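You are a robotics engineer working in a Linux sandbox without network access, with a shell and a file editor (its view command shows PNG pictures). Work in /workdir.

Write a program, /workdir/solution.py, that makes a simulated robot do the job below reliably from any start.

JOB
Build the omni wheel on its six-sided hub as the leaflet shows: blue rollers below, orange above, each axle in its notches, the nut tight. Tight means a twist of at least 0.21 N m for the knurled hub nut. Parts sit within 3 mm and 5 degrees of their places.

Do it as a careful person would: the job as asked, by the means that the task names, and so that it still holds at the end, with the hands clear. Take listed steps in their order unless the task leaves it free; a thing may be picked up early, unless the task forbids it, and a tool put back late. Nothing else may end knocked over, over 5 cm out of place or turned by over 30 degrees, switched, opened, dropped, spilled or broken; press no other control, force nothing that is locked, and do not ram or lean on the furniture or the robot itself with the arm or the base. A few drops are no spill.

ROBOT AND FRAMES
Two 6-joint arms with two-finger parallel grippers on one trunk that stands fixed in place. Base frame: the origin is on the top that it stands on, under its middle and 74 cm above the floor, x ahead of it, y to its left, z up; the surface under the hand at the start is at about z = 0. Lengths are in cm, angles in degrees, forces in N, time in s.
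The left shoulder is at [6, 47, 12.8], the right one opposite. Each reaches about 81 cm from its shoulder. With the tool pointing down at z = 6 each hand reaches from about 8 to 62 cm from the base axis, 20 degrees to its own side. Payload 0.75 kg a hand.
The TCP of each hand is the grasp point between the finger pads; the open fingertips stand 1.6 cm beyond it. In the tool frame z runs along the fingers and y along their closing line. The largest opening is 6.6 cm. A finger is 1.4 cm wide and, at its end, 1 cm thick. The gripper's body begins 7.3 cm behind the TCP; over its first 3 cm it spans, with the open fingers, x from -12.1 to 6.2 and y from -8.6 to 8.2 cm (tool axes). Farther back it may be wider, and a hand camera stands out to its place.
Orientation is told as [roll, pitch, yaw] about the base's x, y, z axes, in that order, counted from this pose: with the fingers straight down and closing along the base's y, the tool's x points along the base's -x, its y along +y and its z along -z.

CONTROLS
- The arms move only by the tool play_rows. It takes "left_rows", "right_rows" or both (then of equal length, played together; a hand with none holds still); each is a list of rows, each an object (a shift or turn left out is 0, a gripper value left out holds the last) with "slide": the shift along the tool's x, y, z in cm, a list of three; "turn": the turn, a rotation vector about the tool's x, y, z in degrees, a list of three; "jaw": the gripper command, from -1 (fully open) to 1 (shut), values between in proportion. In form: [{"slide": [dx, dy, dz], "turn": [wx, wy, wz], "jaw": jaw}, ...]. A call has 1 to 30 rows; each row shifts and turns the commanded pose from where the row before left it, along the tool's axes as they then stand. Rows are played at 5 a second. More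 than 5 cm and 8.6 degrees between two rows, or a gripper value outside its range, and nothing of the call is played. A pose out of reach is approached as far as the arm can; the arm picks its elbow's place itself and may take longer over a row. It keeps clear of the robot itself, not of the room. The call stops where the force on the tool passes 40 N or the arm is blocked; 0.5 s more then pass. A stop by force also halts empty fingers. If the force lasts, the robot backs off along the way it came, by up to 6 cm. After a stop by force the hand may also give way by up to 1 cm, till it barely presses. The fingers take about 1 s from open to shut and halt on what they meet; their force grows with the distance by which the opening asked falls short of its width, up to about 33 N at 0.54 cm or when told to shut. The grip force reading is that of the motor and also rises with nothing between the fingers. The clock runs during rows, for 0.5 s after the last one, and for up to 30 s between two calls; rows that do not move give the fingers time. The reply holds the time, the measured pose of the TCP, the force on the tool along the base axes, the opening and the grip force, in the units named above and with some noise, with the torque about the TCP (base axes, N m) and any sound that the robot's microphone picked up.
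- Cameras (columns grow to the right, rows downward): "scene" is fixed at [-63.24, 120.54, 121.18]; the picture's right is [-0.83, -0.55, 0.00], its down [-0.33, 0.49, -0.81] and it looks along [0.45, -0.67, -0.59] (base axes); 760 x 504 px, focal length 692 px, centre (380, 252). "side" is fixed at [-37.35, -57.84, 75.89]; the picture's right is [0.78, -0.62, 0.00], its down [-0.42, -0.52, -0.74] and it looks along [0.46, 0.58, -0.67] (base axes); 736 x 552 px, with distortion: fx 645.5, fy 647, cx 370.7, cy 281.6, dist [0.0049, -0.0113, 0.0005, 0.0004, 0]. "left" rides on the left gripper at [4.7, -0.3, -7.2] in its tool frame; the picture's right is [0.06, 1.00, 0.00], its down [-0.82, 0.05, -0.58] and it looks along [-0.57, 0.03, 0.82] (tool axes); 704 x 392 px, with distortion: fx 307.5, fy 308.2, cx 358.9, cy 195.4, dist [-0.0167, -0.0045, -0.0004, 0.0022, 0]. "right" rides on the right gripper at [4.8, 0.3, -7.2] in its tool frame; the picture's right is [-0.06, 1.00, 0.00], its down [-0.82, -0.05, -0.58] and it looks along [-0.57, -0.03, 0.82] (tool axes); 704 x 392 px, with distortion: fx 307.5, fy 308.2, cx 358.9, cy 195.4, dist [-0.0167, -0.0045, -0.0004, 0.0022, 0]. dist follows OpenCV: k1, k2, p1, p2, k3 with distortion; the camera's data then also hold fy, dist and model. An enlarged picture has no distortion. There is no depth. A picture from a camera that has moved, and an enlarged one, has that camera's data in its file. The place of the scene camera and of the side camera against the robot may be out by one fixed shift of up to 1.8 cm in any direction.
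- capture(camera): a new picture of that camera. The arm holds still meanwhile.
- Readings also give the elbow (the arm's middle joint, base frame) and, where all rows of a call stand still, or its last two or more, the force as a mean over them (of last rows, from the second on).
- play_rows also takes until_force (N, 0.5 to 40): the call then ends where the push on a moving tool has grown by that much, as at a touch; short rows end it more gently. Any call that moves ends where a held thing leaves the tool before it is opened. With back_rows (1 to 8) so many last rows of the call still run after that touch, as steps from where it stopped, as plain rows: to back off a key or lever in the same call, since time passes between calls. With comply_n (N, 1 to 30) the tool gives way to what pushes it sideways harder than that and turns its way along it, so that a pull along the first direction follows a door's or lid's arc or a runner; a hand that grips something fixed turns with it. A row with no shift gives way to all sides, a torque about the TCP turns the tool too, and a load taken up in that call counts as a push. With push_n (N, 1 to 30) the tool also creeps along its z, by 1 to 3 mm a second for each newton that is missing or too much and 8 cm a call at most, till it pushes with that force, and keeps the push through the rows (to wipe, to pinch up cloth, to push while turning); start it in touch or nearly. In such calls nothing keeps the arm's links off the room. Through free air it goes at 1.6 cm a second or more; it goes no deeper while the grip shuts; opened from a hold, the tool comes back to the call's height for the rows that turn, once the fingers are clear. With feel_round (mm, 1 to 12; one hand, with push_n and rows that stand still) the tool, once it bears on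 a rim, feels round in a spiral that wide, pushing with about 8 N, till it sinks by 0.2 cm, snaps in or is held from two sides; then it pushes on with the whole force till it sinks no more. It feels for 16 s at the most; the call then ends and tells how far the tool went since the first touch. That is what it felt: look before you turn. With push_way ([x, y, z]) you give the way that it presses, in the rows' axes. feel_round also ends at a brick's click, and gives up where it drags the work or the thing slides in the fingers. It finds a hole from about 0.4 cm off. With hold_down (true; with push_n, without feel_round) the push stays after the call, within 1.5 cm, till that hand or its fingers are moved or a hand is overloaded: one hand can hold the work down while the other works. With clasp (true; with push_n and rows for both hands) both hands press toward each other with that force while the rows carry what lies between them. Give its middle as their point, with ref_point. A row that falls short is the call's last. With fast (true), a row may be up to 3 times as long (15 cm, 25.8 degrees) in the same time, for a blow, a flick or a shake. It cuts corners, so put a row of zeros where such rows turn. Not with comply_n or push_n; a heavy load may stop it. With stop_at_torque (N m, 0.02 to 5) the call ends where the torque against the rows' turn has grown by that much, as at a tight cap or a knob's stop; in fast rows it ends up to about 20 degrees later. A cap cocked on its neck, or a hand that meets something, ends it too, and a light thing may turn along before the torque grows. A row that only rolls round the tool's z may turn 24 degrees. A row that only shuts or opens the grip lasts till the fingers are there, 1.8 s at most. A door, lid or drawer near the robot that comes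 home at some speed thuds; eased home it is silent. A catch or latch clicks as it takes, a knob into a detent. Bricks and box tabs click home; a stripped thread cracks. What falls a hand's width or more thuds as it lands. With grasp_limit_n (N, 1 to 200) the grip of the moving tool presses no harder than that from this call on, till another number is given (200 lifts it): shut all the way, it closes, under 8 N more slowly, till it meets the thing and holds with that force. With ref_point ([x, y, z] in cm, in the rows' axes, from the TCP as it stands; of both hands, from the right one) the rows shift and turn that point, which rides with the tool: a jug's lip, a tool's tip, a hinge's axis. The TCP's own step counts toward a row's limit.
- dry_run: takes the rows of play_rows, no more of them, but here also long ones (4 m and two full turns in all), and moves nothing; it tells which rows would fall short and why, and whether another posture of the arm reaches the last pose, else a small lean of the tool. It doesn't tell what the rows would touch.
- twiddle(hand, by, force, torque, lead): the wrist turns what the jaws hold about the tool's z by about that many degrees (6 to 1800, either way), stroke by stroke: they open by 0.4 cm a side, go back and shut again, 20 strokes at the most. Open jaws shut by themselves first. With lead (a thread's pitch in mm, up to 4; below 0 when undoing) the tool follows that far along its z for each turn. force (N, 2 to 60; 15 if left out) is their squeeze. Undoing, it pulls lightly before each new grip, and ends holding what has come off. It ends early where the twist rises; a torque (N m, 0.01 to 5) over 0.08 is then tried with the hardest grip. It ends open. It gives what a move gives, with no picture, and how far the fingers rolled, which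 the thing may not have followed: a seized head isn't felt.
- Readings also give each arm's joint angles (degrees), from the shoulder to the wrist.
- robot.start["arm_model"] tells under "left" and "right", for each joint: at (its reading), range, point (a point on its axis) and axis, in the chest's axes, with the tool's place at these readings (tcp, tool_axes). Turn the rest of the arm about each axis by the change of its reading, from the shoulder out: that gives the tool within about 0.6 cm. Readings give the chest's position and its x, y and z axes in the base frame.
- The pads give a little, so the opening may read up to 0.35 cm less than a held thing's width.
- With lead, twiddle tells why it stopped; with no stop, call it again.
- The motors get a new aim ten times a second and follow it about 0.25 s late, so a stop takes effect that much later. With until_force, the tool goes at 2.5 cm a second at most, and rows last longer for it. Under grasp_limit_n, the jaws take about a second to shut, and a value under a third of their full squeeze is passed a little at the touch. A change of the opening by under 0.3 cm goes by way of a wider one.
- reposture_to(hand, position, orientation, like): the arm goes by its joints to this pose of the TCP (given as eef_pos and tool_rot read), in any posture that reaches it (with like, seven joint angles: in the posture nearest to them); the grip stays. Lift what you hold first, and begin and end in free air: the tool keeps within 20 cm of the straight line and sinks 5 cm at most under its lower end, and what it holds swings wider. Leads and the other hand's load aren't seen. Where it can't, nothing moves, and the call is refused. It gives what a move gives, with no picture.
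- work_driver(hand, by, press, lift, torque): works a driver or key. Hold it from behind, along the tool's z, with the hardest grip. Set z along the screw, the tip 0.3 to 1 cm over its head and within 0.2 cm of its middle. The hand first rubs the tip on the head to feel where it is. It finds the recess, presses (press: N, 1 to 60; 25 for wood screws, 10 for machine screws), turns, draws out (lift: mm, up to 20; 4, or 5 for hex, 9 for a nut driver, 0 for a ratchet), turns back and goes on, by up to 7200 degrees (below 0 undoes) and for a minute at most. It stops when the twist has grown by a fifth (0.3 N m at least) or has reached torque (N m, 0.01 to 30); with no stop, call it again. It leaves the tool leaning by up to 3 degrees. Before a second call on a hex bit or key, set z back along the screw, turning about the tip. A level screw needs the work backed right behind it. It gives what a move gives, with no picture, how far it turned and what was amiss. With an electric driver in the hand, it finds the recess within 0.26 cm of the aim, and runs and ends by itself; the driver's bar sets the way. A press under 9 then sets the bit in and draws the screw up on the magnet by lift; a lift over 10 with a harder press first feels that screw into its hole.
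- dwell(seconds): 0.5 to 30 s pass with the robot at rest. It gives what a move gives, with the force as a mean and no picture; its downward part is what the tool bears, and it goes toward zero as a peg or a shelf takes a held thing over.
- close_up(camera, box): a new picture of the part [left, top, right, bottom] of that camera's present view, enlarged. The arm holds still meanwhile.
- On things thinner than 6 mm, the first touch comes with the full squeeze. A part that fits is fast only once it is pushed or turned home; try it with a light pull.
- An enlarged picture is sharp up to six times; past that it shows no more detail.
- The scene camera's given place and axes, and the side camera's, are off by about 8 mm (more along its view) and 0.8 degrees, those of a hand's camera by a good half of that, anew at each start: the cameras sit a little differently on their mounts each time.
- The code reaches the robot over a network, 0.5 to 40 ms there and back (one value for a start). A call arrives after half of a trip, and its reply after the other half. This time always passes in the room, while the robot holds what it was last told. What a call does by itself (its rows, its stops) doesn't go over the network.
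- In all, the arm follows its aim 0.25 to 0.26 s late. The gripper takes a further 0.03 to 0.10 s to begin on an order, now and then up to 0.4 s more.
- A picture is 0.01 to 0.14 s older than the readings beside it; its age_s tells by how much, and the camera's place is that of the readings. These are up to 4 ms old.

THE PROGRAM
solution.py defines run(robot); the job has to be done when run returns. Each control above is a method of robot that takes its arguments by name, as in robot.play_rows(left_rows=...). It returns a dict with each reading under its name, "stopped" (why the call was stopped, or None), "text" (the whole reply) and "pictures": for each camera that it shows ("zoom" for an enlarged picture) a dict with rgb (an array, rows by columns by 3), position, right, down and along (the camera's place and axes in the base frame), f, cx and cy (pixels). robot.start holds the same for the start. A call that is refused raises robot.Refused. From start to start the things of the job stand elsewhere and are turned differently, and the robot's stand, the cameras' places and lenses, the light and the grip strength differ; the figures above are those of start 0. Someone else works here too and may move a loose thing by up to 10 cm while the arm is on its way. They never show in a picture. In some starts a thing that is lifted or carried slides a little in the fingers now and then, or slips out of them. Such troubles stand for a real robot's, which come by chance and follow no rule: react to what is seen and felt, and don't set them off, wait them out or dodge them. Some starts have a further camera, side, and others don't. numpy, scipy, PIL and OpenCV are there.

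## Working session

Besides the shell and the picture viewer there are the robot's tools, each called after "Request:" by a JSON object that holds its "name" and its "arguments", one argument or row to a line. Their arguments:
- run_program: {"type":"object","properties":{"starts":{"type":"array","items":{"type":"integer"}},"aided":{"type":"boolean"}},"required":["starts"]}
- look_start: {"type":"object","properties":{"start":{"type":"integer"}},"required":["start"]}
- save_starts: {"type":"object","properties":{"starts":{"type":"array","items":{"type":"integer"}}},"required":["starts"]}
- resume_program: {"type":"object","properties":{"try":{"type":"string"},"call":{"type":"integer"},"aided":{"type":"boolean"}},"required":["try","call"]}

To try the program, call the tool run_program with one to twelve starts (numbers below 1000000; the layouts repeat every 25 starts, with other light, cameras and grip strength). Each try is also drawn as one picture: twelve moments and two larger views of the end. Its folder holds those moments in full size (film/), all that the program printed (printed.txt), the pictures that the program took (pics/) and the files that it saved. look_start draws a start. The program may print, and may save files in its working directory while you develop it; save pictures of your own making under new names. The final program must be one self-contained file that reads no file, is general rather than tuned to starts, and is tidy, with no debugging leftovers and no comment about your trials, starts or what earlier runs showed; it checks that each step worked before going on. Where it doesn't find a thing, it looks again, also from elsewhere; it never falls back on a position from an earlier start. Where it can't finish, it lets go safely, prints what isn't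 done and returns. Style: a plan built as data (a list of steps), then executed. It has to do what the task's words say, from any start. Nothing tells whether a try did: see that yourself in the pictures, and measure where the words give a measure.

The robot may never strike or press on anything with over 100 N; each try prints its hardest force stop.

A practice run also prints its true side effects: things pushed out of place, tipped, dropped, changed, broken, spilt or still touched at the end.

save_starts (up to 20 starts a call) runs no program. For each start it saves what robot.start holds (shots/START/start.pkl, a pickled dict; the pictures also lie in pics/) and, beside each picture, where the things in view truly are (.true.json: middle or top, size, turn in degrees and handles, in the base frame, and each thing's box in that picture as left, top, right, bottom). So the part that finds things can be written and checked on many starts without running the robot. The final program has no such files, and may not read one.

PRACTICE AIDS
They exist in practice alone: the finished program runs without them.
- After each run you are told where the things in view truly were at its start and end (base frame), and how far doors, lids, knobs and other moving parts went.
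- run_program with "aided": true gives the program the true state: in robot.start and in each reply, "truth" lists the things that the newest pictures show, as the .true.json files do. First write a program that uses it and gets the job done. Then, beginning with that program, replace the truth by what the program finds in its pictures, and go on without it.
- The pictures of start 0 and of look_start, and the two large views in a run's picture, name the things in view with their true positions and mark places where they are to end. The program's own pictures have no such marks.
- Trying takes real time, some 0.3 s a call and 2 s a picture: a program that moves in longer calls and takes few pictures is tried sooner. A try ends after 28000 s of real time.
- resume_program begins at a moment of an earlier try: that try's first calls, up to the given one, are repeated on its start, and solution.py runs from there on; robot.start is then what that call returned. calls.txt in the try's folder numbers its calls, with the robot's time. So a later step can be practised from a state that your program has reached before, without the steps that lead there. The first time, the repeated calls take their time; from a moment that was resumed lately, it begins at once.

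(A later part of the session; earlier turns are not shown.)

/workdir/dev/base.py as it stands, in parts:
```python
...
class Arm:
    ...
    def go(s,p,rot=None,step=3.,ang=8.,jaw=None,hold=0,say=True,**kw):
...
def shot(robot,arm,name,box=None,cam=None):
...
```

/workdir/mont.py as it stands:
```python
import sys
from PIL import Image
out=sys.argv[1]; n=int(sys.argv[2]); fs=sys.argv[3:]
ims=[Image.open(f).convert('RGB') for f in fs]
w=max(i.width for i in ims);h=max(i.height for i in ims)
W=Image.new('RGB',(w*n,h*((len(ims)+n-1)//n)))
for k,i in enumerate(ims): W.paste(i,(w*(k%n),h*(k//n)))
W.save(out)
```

View /workdir/v/a.png

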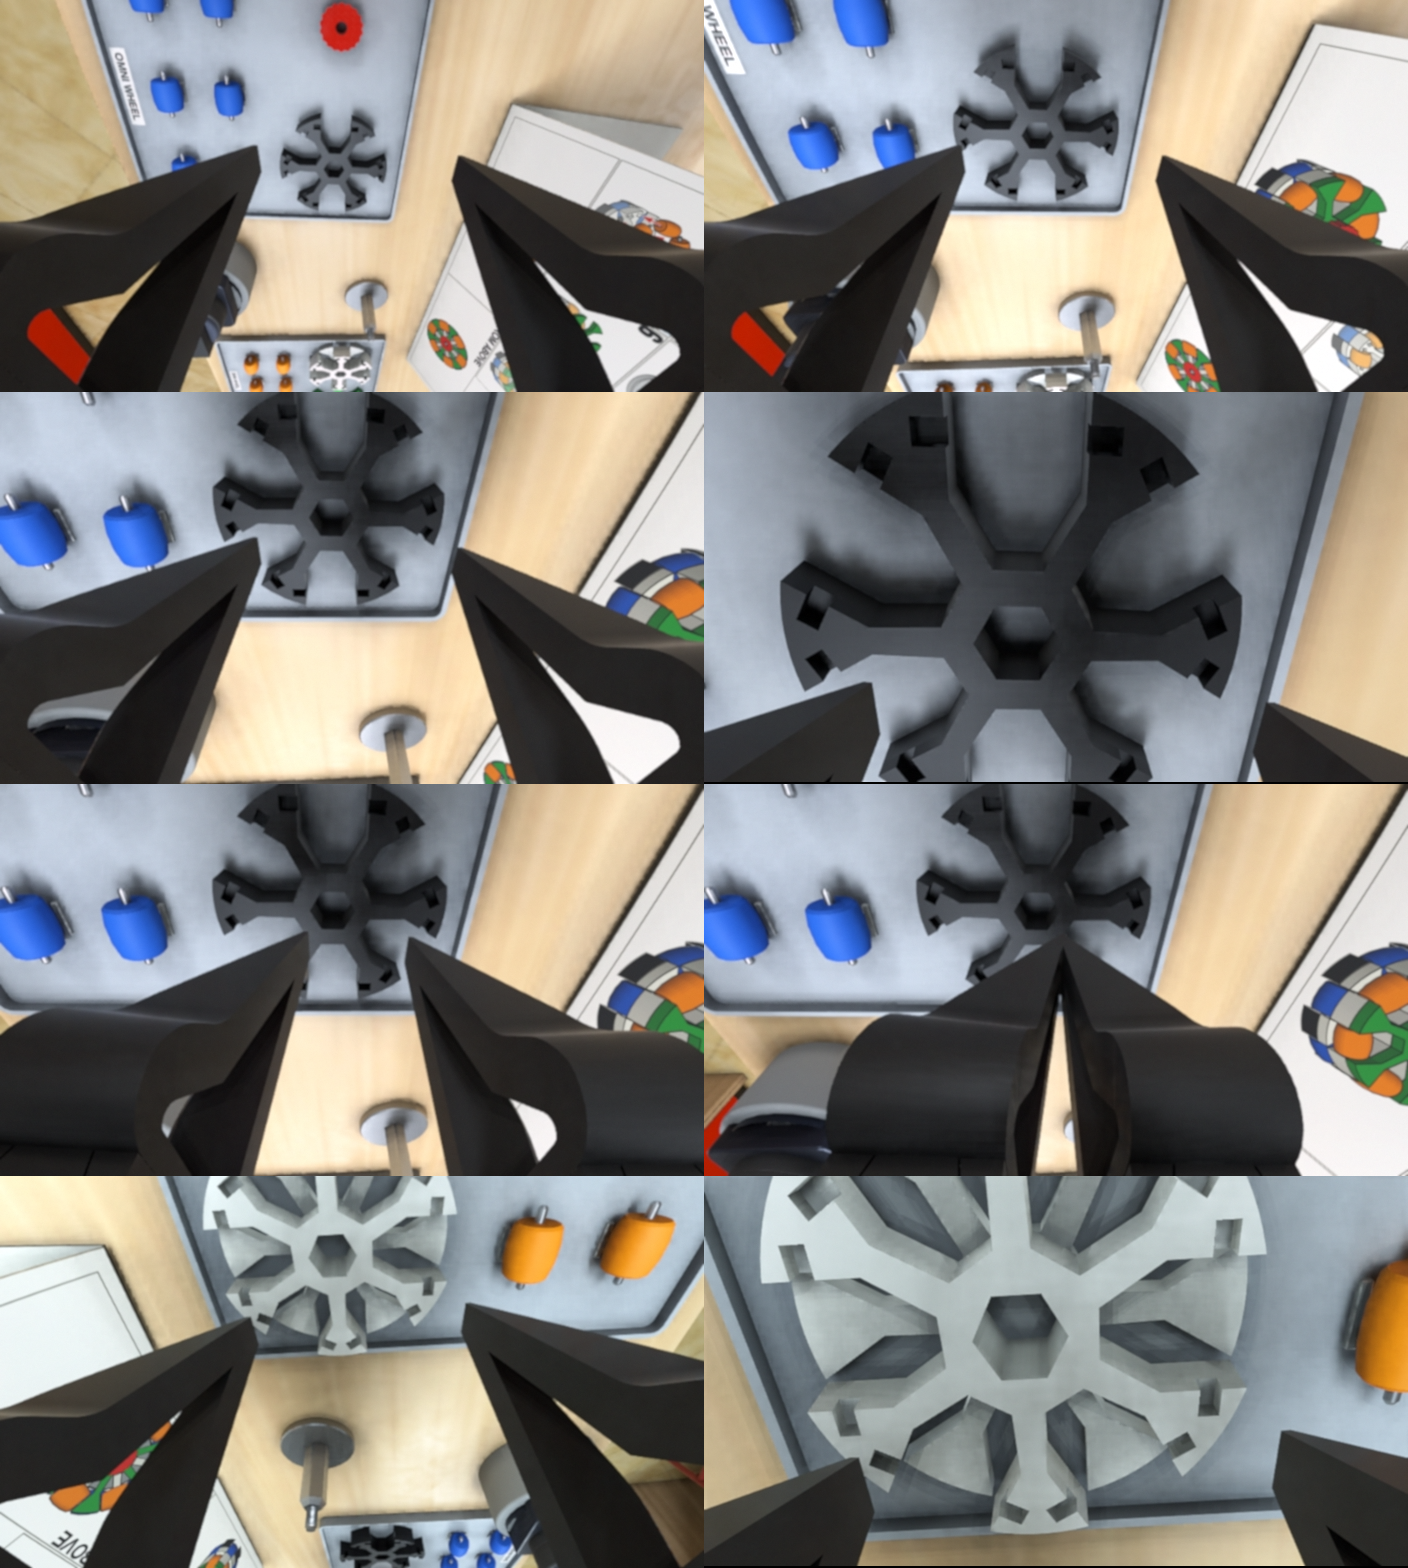

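View /workdir/v/b.png

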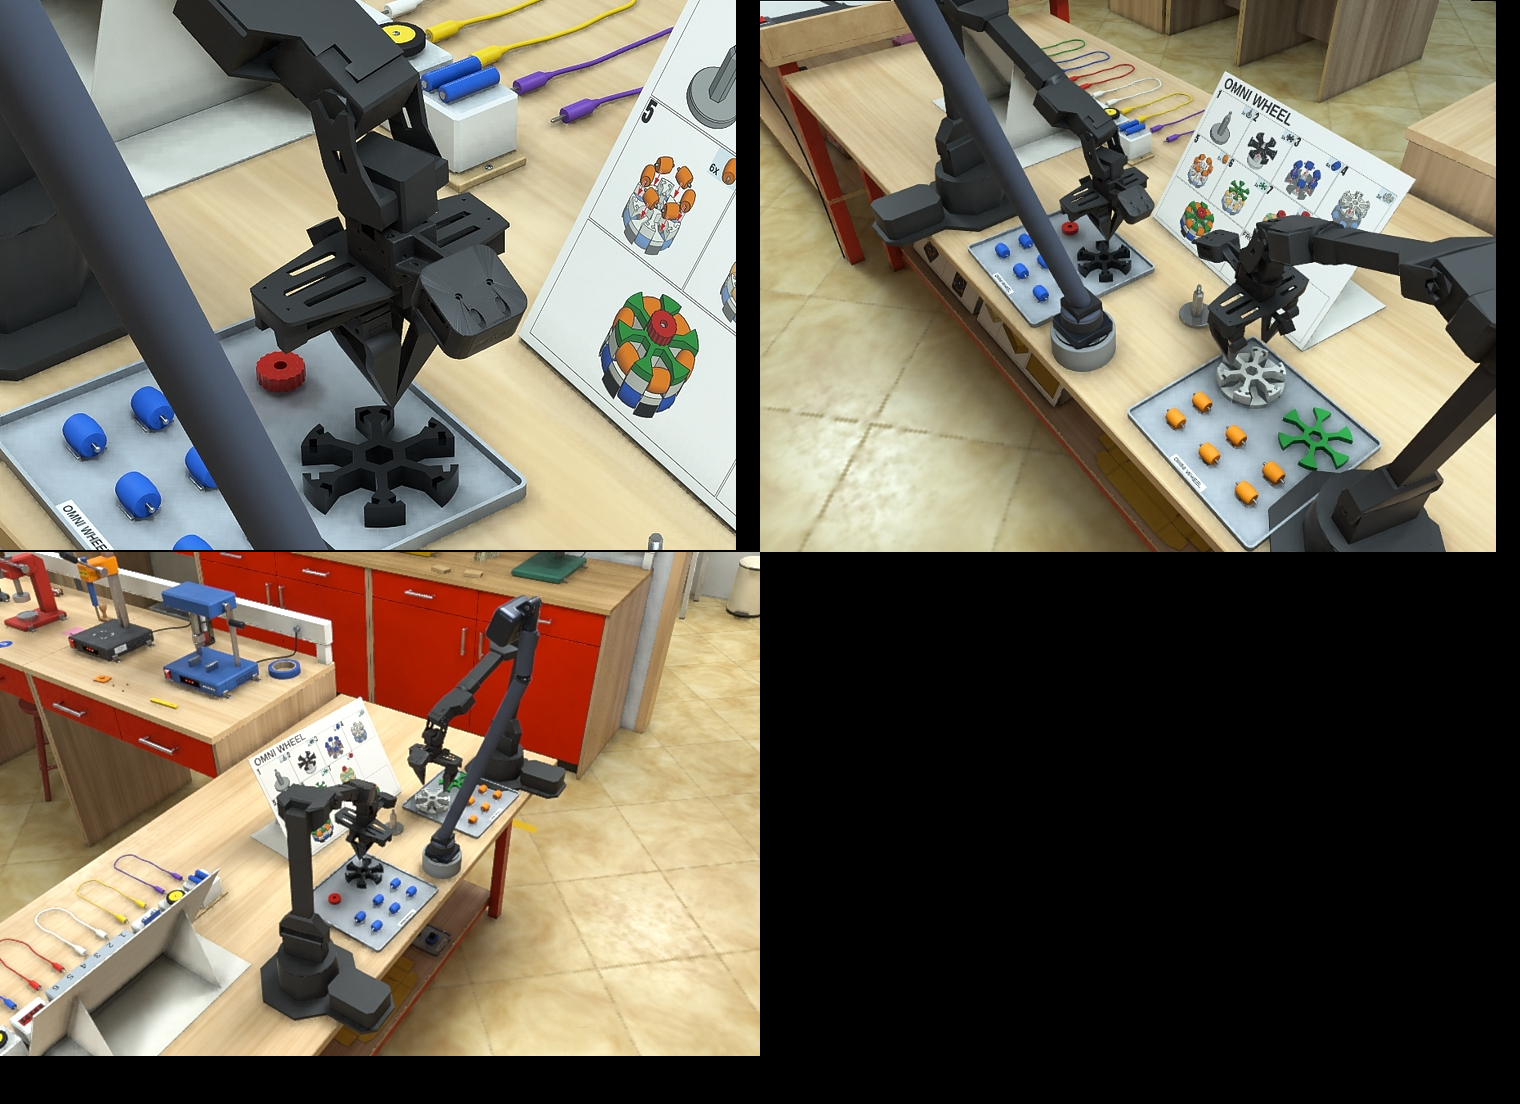

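```bash
cd /workdir; cat > dev/rect.py <<'E'
import json,numpy as np,cv2
from PIL import Image
def load(n):
    p=json.load(open(f'/workdir/runs/004_start0/pics/{n:03d}_zoom.json'));p={k:(np.array(v) if isinstance(v,list) else v) for k,v in p.items()}
    p['rgb']=np.array(Image.open(f'/workdir/runs/004_start0/pics/{n:03d}_zoom.png').convert('RGB'));return p
def proj(p,X):
    d=X-p['position'];z=d@p['along']
    return np.stack([p['cx']+p['f']*(d@p['right'])/z,p['cy']+p['f']*(d@p['down'])/z],-1)
def rect(p,c,z,half=7,s=60):
    g=np.arange(-half*s,half*s)/s
    X=np.stack(np.broadcast_arrays(c[0]+g[None,:],c[1]-g[:,None],z),-1)
    uv=proj(p,X).astype(np.float32)
    return cv2.remap(p['rgb'],uv[...,0],uv[...,1],cv2.INTER_CUBIC)
if __name__=='__main__':
    a=rect(load(7),(15,-21.1),2.85);b=rect(load(8),(14.5,-33.7),1.25)
    Image.fromarray(np.hstack([a,b])).save('v/a.png')
E
python3 dev/rect.py
```

```text
(no output)
```

View /workdir/v/a.png

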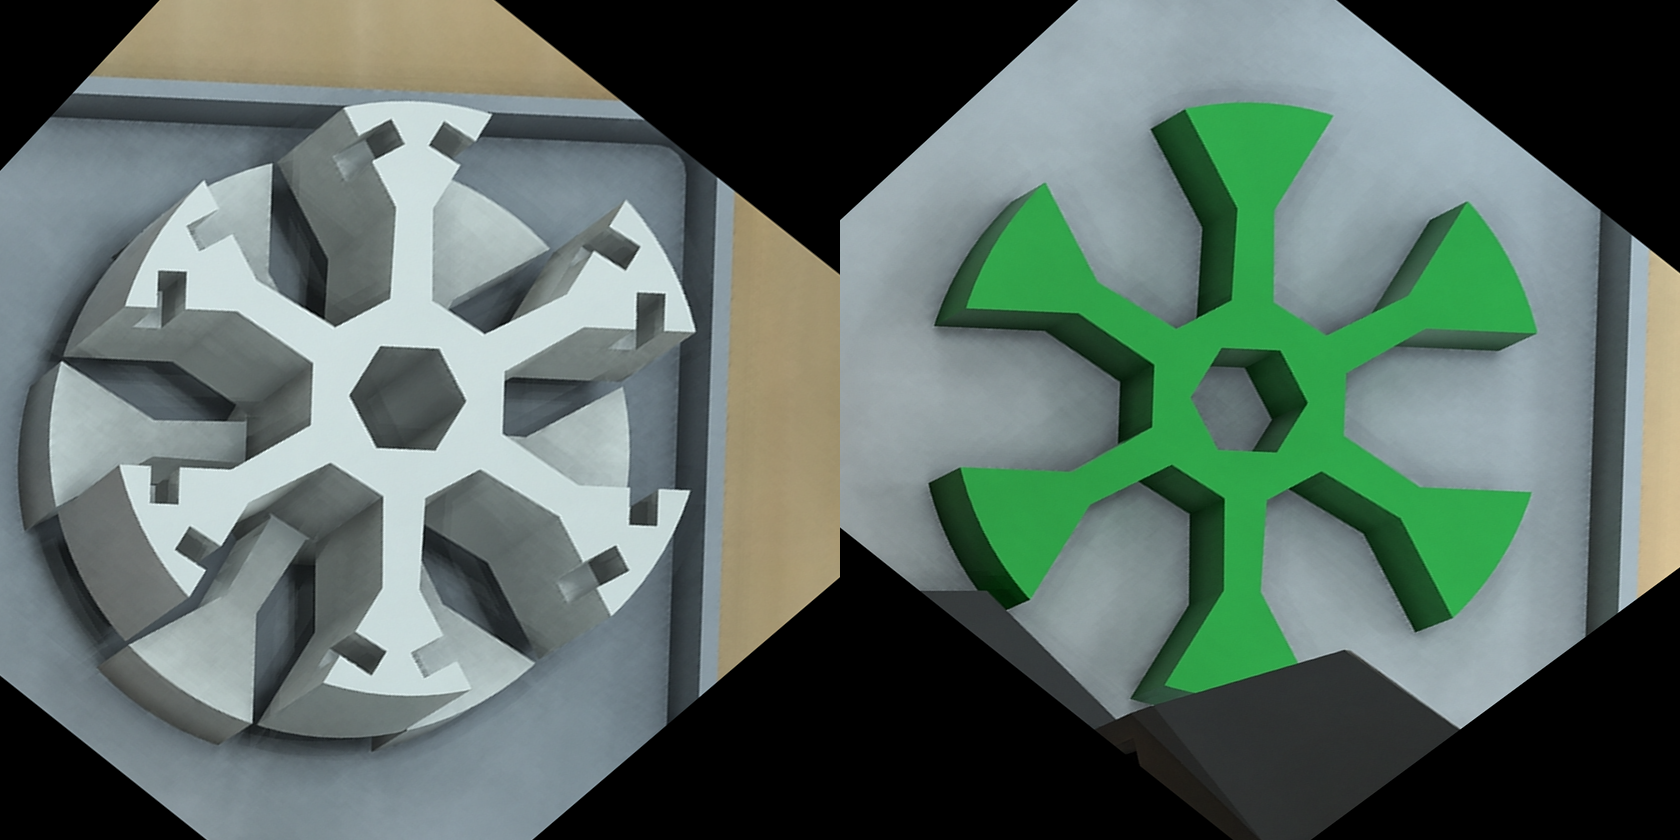

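```bash
cd /workdir; cat > dev/e2.py <<'E'
def run(robot):
    L=Arm(robot,'left');Rr=Arm(robot,'right')
    T={t['name']:np.array(t['centre']) for t in robot.start['truth']}
    def look(A,name,c,box=[117,0,587,262]):
        shot(robot,A,name,box)
    def at(c,yaw,back,z):
        a=np.radians(yaw);return [c[0]+back*np.cos(a),c[1]+back*np.sin(a),z]
    L.go([30,40,25],[0,0,-30],say=False)
    L.go([14.5,22,20],[0,0,-90],say=False)
    shot(robot,L,'full',[0,0,704,392])
    c=T['lower carrier'];k=0
    for yaw,back,z in [(-90,-3,9),(-120,-3,9),(-150,-3,9),(-190,-3,9),(-150,-3,9),(-90,-3,9),(-50,-3,9),(-10,-3,9),(-50,-3,9),(-90,-3,9)]:
        L.go(at(c,yaw,back,z),[0,0,yaw],hold=1,say=False);look(L,'A%02d'%k,c);k+=1
    p0=L.cp.copy()
    for d in [(1,0,0),(2,0,0),(1,0,0),(0,0,0),(-1,0,0),(0,0,0),(0,1,0),(0,2,0),(0,0,0),(0,-1,0),(0,0,0),(0,0,2),(0,0,0),(0,0,-2),(0,0,0)]:
        L.go(p0+d,hold=1,say=False);look(L,'A%02d'%k,c);k+=1
    for ro in [(8,0,-90),(0,0,-90),(-8,0,-90),(0,0,-90),(0,8,-90),(0,0,-90),(0,-8,-90),(0,0,-90)]:
        L.go(p0,ro,hold=1,say=False);look(L,'A%02d'%k,c);k+=1
    h=T['six-sided hub']
    L.go(p0+[0,0,4],say=False)
    L.go(at(h,-90,-4,12),[0,0,-90],hold=1,say=False);look(L,'H0',h);shot(robot,L,'H0z',[264,40,440,240])
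    L.go(at(h,-90,-8,9),[0,0,-90],hold=1,say=False);look(L,'H1',h,[117,100,587,362])
    L.go([8,22,14],say=False)
    L.go([6,22,6],hold=1,say=False);look(L,'B0',h);shot(robot,L,'B0z',[264,60,440,160])
    L.go([6,22,14],say=False)
    Rr.go([15,-25,20],[0,0,90],say=False)
    c=T['middle carrier'];k=0
    for yaw,back,z in [(90,-3,10),(120,-3,10),(160,-3,10),(90,-3,10),(50,-3,10),(10,-3,10),(90,-3,10)]:
        Rr.go(at(c,yaw,back,z),[0,0,yaw],hold=1,say=False);look(Rr,'M%02d'%k,c);k+=1
    c=T['star cover']
    Rr.go(at(c,90,-2,9),[0,0,90],hold=1);look(Rr,'S00',c)
    Rr.go(at(c,60,-2,9),[0,0,60],hold=1);look(Rr,'S01',c)
E
cat dev/base.py dev/e2.py > solution.py
```

```text
(no output)
```

Request:
{"name": "run_program", "arguments": {
  "starts": [2,3],
  "aided": true
}}

```text
start 2: the program ran to its end; ended at 80 s after 99 calls; force stops 0; side effects: none; picture: runs/006_start2/film.png
truly, at the start (base frame, cm): six-sided hub middle [14.5, 0.6, 3.5], turned -97.0 degrees; lower carrier middle [20.2, 17.3, 1.2], turned -81.0 degrees; middle carrier middle [15.4, -16.8, 1.6], turned -76.0 degrees; star cover middle [18.5, -29.0, 0.8], turned -76.0 degrees; blue roller middle [4.7, 27.8, 1.5], turned -81.0 degrees; blue roller middle [5.8, 20.9, 1.5], turned -81.0 degrees; blue roller middle [6.9, 14.0, 1.5], turned -81.0 degrees; blue roller middle [9.4, 28.6, 1.5], turned -81.0 degrees; blue roller middle [10.6, 21.7, 1.5], turned -81.0 degrees; blue roller middle [11.7, 14.8, 1.5], turned -81.0 degrees; orange roller middle [2.0, -19.5, 1.5], turned -76.0 degrees; orange roller middle [3.8, -26.3, 1.5], turned -76.0 degrees; orange roller middle [5.5, -33.0, 1.5], turned -76.0 degrees; orange roller middle [6.7, -18.3, 1.5],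 turned -76.0 degrees; orange roller middle [8.4, -25.1, 1.5], turned -76.0 degrees; orange roller middle [10.2, -31.8, 1.5], turned -76.0 degrees
truly, at the end (base frame, cm): six-sided hub middle [14.5, 0.6, 3.5], turned -97.0 degrees; lower carrier middle [20.2, 17.3, 1.2], turned -81.0 degrees; middle carrier middle [15.4, -16.8, 1.6], turned -76.0 degrees; star cover middle [18.5, -29.0, 0.8], turned -76.0 degrees; blue roller middle [4.7, 27.8, 1.5], turned -81.0 degrees; blue roller middle [5.8, 20.9, 1.5], turned -81.0 degrees; blue roller middle [6.9, 14.0, 1.5], turned -81.0 degrees; blue roller middle [9.4, 28.6, 1.5], turned -81.0 degrees; blue roller middle [10.6, 21.7, 1.5], turned -81.0 degrees; blue roller middle [11.7, 14.8, 1.5], turned -81.0 degrees; orange roller middle [2.0, -19.5, 1.5], turned -76.0 degrees; orange roller middle [3.8, -26.3, 1.5], turned -76.0 degrees; orange roller middle [5.5, -33.0, 1.5], turned -76.0 degrees; orange roller middle [6.7, -18.3, 1.5], turned -76.0 degrees; orange roller middle [8.4, -25.1, 1.5], turned -76.0 degrees; orange roller middle [10.2, -31.8, 1.5], turned -76.0 degrees
shot full 1.4s (390, 704, 3) 289.5
shot A00 1.5s (390, 704, 3) 448.3
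shot A01 1.2s (390, 704, 3) 448.3
shot A02 1.3s (390, 704, 3) 448.3
shot A03 1.4s (390, 704, 3) 448.3
shot A04 1.2s (390, 704, 3) 448.3
shot A05 1.2s (390, 704, 3) 448.3
shot A06 1.5s (390, 704, 3) 448.3
shot A07 1.2s (390, 704, 3) 448.3
shot A08 1.2s (390, 704, 3) 448.3
shot A09 1.5s (390, 704, 3) 448.3
shot A10 1.1s (390, 704, 3) 448.3
shot A11 1.1s (390, 704, 3) 448.3
shot A12 1.1s (390, 704, 3) 448.3
shot A13 1.1s (390, 704, 3) 448.3
shot A14 1.4s (390, 704, 3) 448.3
shot A15 1.0s (390, 704, 3) 448.3
shot A16 1.1s (390, 704, 3) 448.3
shot A17 1.1s (390, 704, 3) 448.3
shot A18 1.1s (390, 704, 3) 448.3
shot A19 1.4s (390, 704, 3) 448.3
shot A20 1.0s (390, 704, 3) 448.3
shot A21 1.0s (390, 704, 3) 448.3
shot A22 1.1s (390, 704, 3) 448.3
shot A23 1.1s (390, 704, 3) 448.3
shot A24 1.3s (390, 704, 3) 448.3
shot A25 0.9s (390, 704, 3) 448.3
shot A26 1.0s (390, 704, 3) 448.3
shot A27 1.0s (390, 704, 3) 448.3
shot A28 1.1s (390, 704, 3) 448.3
shot A29 1.3s (390, 704, 3) 448.3
shot A30 1.0s (390, 704, 3) 448.3
shot A31 1.0s (390, 704, 3) 448.3
shot A32 1.0s (390, 704, 3) 448.3
shot H0 1.5s (390, 704, 3) 448.3
shot H0z 0.9s (390, 704, 3) 597.8
shot H1 1.0s (390, 704, 3) 449.2
shot B0 1.0s (390, 704, 3) 448.3
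shot B0z 1.0s (390, 704, 3) 1193.4
shot M00 1.3s (390, 704, 3) 448.3
shot M01 1.4s (390, 704, 3) 448.3
shot M02 1.2s (390, 704, 3) 448.3
shot M03 1.1s (390, 704, 3) 448.3
shot M04 1.4s (390, 704, 3) 448.3
shot M05 1.1s (390, 704, 3) 448.3
shot M06 1.4s (390, 704, 3) 448.3
right cmd [ 18.5 -31.    9. ] [ 0.  0. 90.] err [ 0.33 -0.03 -0.27] [-0.8 -0.2  0. ] F [1.5, 3.2, 0.3] w 6.59 q [ 51.9 -22.2   0.  140.3  -0.8  62.4 -37.8] None [] 78.4 1.1s
shot S00 1.1s (390, 704, 3) 448.3
right cmd [ 17.5  -30.73   9.  ] [ 0.  0. 60.] err [ 0.27 -0.11 -0.11] [-0.61 -0.46  0.2 ] F [0.9, 1.9, -0.6] w 6.59 q [ 54.7 -23.6   0.  141.   -0.8  62.8  -5.3] None [] 80.1 1.4s
shot S01 1.2s (390, 704, 3) 448.3

start 3: the program ran to its end; ended at 82 s after 99 calls; force stops 0; side effects: none; picture: runs/006_start3/film.png
truly, at the start (base frame, cm): six-sided hub middle [17.4, -1.0, 3.5], turned -77.0 degrees; lower carrier middle [18.2, 21.8, 1.2], turned -83.0 degrees; middle carrier middle [16.5, -14.5, 1.6], turned -82.0 degrees; star cover middle [18.3, -27.0, 0.8], turned -82.0 degrees; blue roller middle [3.1, 32.8, 1.5], turned -83.0 degrees; blue roller middle [4.0, 25.9, 1.5], turned -83.0 degrees; blue roller middle [4.9, 18.9, 1.5], turned -83.0 degrees; blue roller middle [7.9, 33.4, 1.5], turned -83.0 degrees; blue roller middle [8.8, 26.5, 1.5], turned -83.0 degrees; blue roller middle [9.7, 19.5, 1.5], turned -83.0 degrees; orange roller middle [3.0, -15.8, 1.5], turned -82.0 degrees; orange roller middle [4.0, -22.7, 1.5], turned -82.0 degrees; orange roller middle [5.0, -29.6, 1.5], turned -82.0 degrees; orange roller middle [7.7, -15.1, 1.5], turned -82.0 degrees; orange roller middle [8.7, -22.0, 1.5], turned -82.0 degrees; orange roller middle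 [9.7, -29.0, 1.5], turned -82.0 degrees
truly, at the end (base frame, cm): six-sided hub middle [17.4, -1.0, 3.5], turned -77.0 degrees; lower carrier middle [18.2, 21.8, 1.2], turned -83.0 degrees; middle carrier middle [16.5, -14.5, 1.6], turned -82.0 degrees; star cover middle [18.3, -27.0, 0.8], turned -82.0 degrees; blue roller middle [3.1, 32.8, 1.5], turned -83.0 degrees; blue roller middle [4.0, 25.9, 1.5], turned -83.0 degrees; blue roller middle [4.9, 18.9, 1.5], turned -83.0 degrees; blue roller middle [7.9, 33.4, 1.5], turned -83.0 degrees; blue roller middle [8.8, 26.5, 1.5], turned -83.0 degrees; blue roller middle [9.7, 19.5, 1.5], turned -83.0 degrees; orange roller middle [3.0, -15.8, 1.5], turned -82.0 degrees; orange roller middle [4.0, -22.7, 1.5], turned -82.0 degrees; orange roller middle [5.0, -29.6, 1.5], turned -82.0 degrees; orange roller middle [7.7, -15.1, 1.5], turned -82.0 degrees; orange roller middle [8.7, -22.0, 1.5], turned -82.0 degrees; orange roller middle [9.7, -29.0, 1.5], turned -82.0 degrees
shot full 1.4s (390, 704, 3) 289.5
shot A00 1.5s (390, 704, 3) 448.3
shot A01 1.2s (390, 704, 3) 448.3
shot A02 1.4s (390, 704, 3) 448.3
shot A03 1.5s (390, 704, 3) 448.3
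shot A04 1.3s (390, 704, 3) 448.3
shot A05 1.3s (390, 704, 3) 448.3
shot A06 1.6s (390, 704, 3) 448.3
shot A07 1.3s (390, 704, 3) 448.3
shot A08 1.2s (390, 704, 3) 448.3
shot A09 1.5s (390, 704, 3) 448.3
shot A10 1.2s (390, 704, 3) 448.3
shot A11 1.2s (390, 704, 3) 448.3
shot A12 1.3s (390, 704, 3) 448.3
shot A13 1.2s (390, 704, 3) 448.3
shot A14 1.4s (390, 704, 3) 448.3
shot A15 1.2s (390, 704, 3) 448.3
shot A16 1.2s (390, 704, 3) 448.3
shot A17 1.3s (390, 704, 3) 448.3
shot A18 1.2s (390, 704, 3) 448.3
shot A19 1.4s (390, 704, 3) 448.3
shot A20 1.1s (390, 704, 3) 448.3
shot A21 1.2s (390, 704, 3) 448.3
shot A22 1.1s (390, 704, 3) 448.3
shot A23 1.0s (390, 704, 3) 448.3
shot A24 1.3s (390, 704, 3) 448.3
shot A25 1.0s (390, 704, 3) 448.3
shot A26 1.0s (390, 704, 3) 448.3
shot A27 1.1s (390, 704, 3) 448.3
shot A28 1.2s (390, 704, 3) 448.3
shot A29 1.3s (390, 704, 3) 448.3
shot A30 1.0s (390, 704, 3) 448.3
shot A31 1.1s (390, 704, 3) 448.3
shot A32 1.0s (390, 704, 3) 448.3
shot H0 1.5s (390, 704, 3) 448.3
shot H0z 1.0s (390, 704, 3) 597.8
shot H1 1.0s (390, 704, 3) 449.2
shot B0 1.1s (390, 704, 3) 448.3
shot B0z 0.9s (390, 704, 3) 1193.4
shot M00 1.4s (390, 704, 3) 448.3
shot M01 1.1s (390, 704, 3) 448.3
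shot M02 1.2s (390, 704, 3) 448.3
shot M03 1.4s (390, 704, 3) 448.3
shot M04 1.1s (390, 704, 3) 448.3
shot M05 1.2s (390, 704, 3) 448.3
shot M06 1.4s (390, 704, 3) 448.3
right cmd [ 18.3 -29.    9. ] [ 0.  0. 90.] err [0.07 0.26 0.08] [-0.7 -0.6 -0.2] F [1.9, 3.7, 0.4] w 6.59 q [ 56.7 -19.4   0.  137.3  -1.   62.4 -32.7] None [] 80.3 1.1s
shot S00 1.2s (390, 704, 3) 448.3
right cmd [ 17.3  -28.73   9.  ] [ 0.  0. 60.] err [ 0.44 -0.06 -0.06] [-0.39 -0.47  0.  ] F [1.8, 2.2, -1.1] w 6.59 q [ 57.7 -20.2   0.  138.2  -0.6  62.1  -2.1] None [] 82.0 1.2s
shot S01 1.2s (390, 704, 3) 448.3
```

```bash
cd /workdir; ls -la --time-style=full-iso runs/*start[23]/full.png runs/*start[23]/S01.png
```

```text
-rw-r--r-- 1 agent agent 298553 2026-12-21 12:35:07.961523652 +0000 runs/006_start2/S01.png
-rw-r--r-- 1 agent agent 371238 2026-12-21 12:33:21.237523652 +0000 runs/006_start2/full.png
-rw-r--r-- 1 agent agent 327068 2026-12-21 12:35:07.993523652 +0000 runs/006_start3/S01.png
-rw-r--r-- 1 agent agent 356736 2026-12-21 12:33:18.277523652 +0000 runs/006_start3/full.png
```

```bash
cd /workdir/runs; python3 ../mont.py ../v/a.png 2 006_start2/{A00,A03,H0,H0z,H1,B0,B0z,M00}.png 006_start3/{A07,S01}.png
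```

```text
(no output)
```

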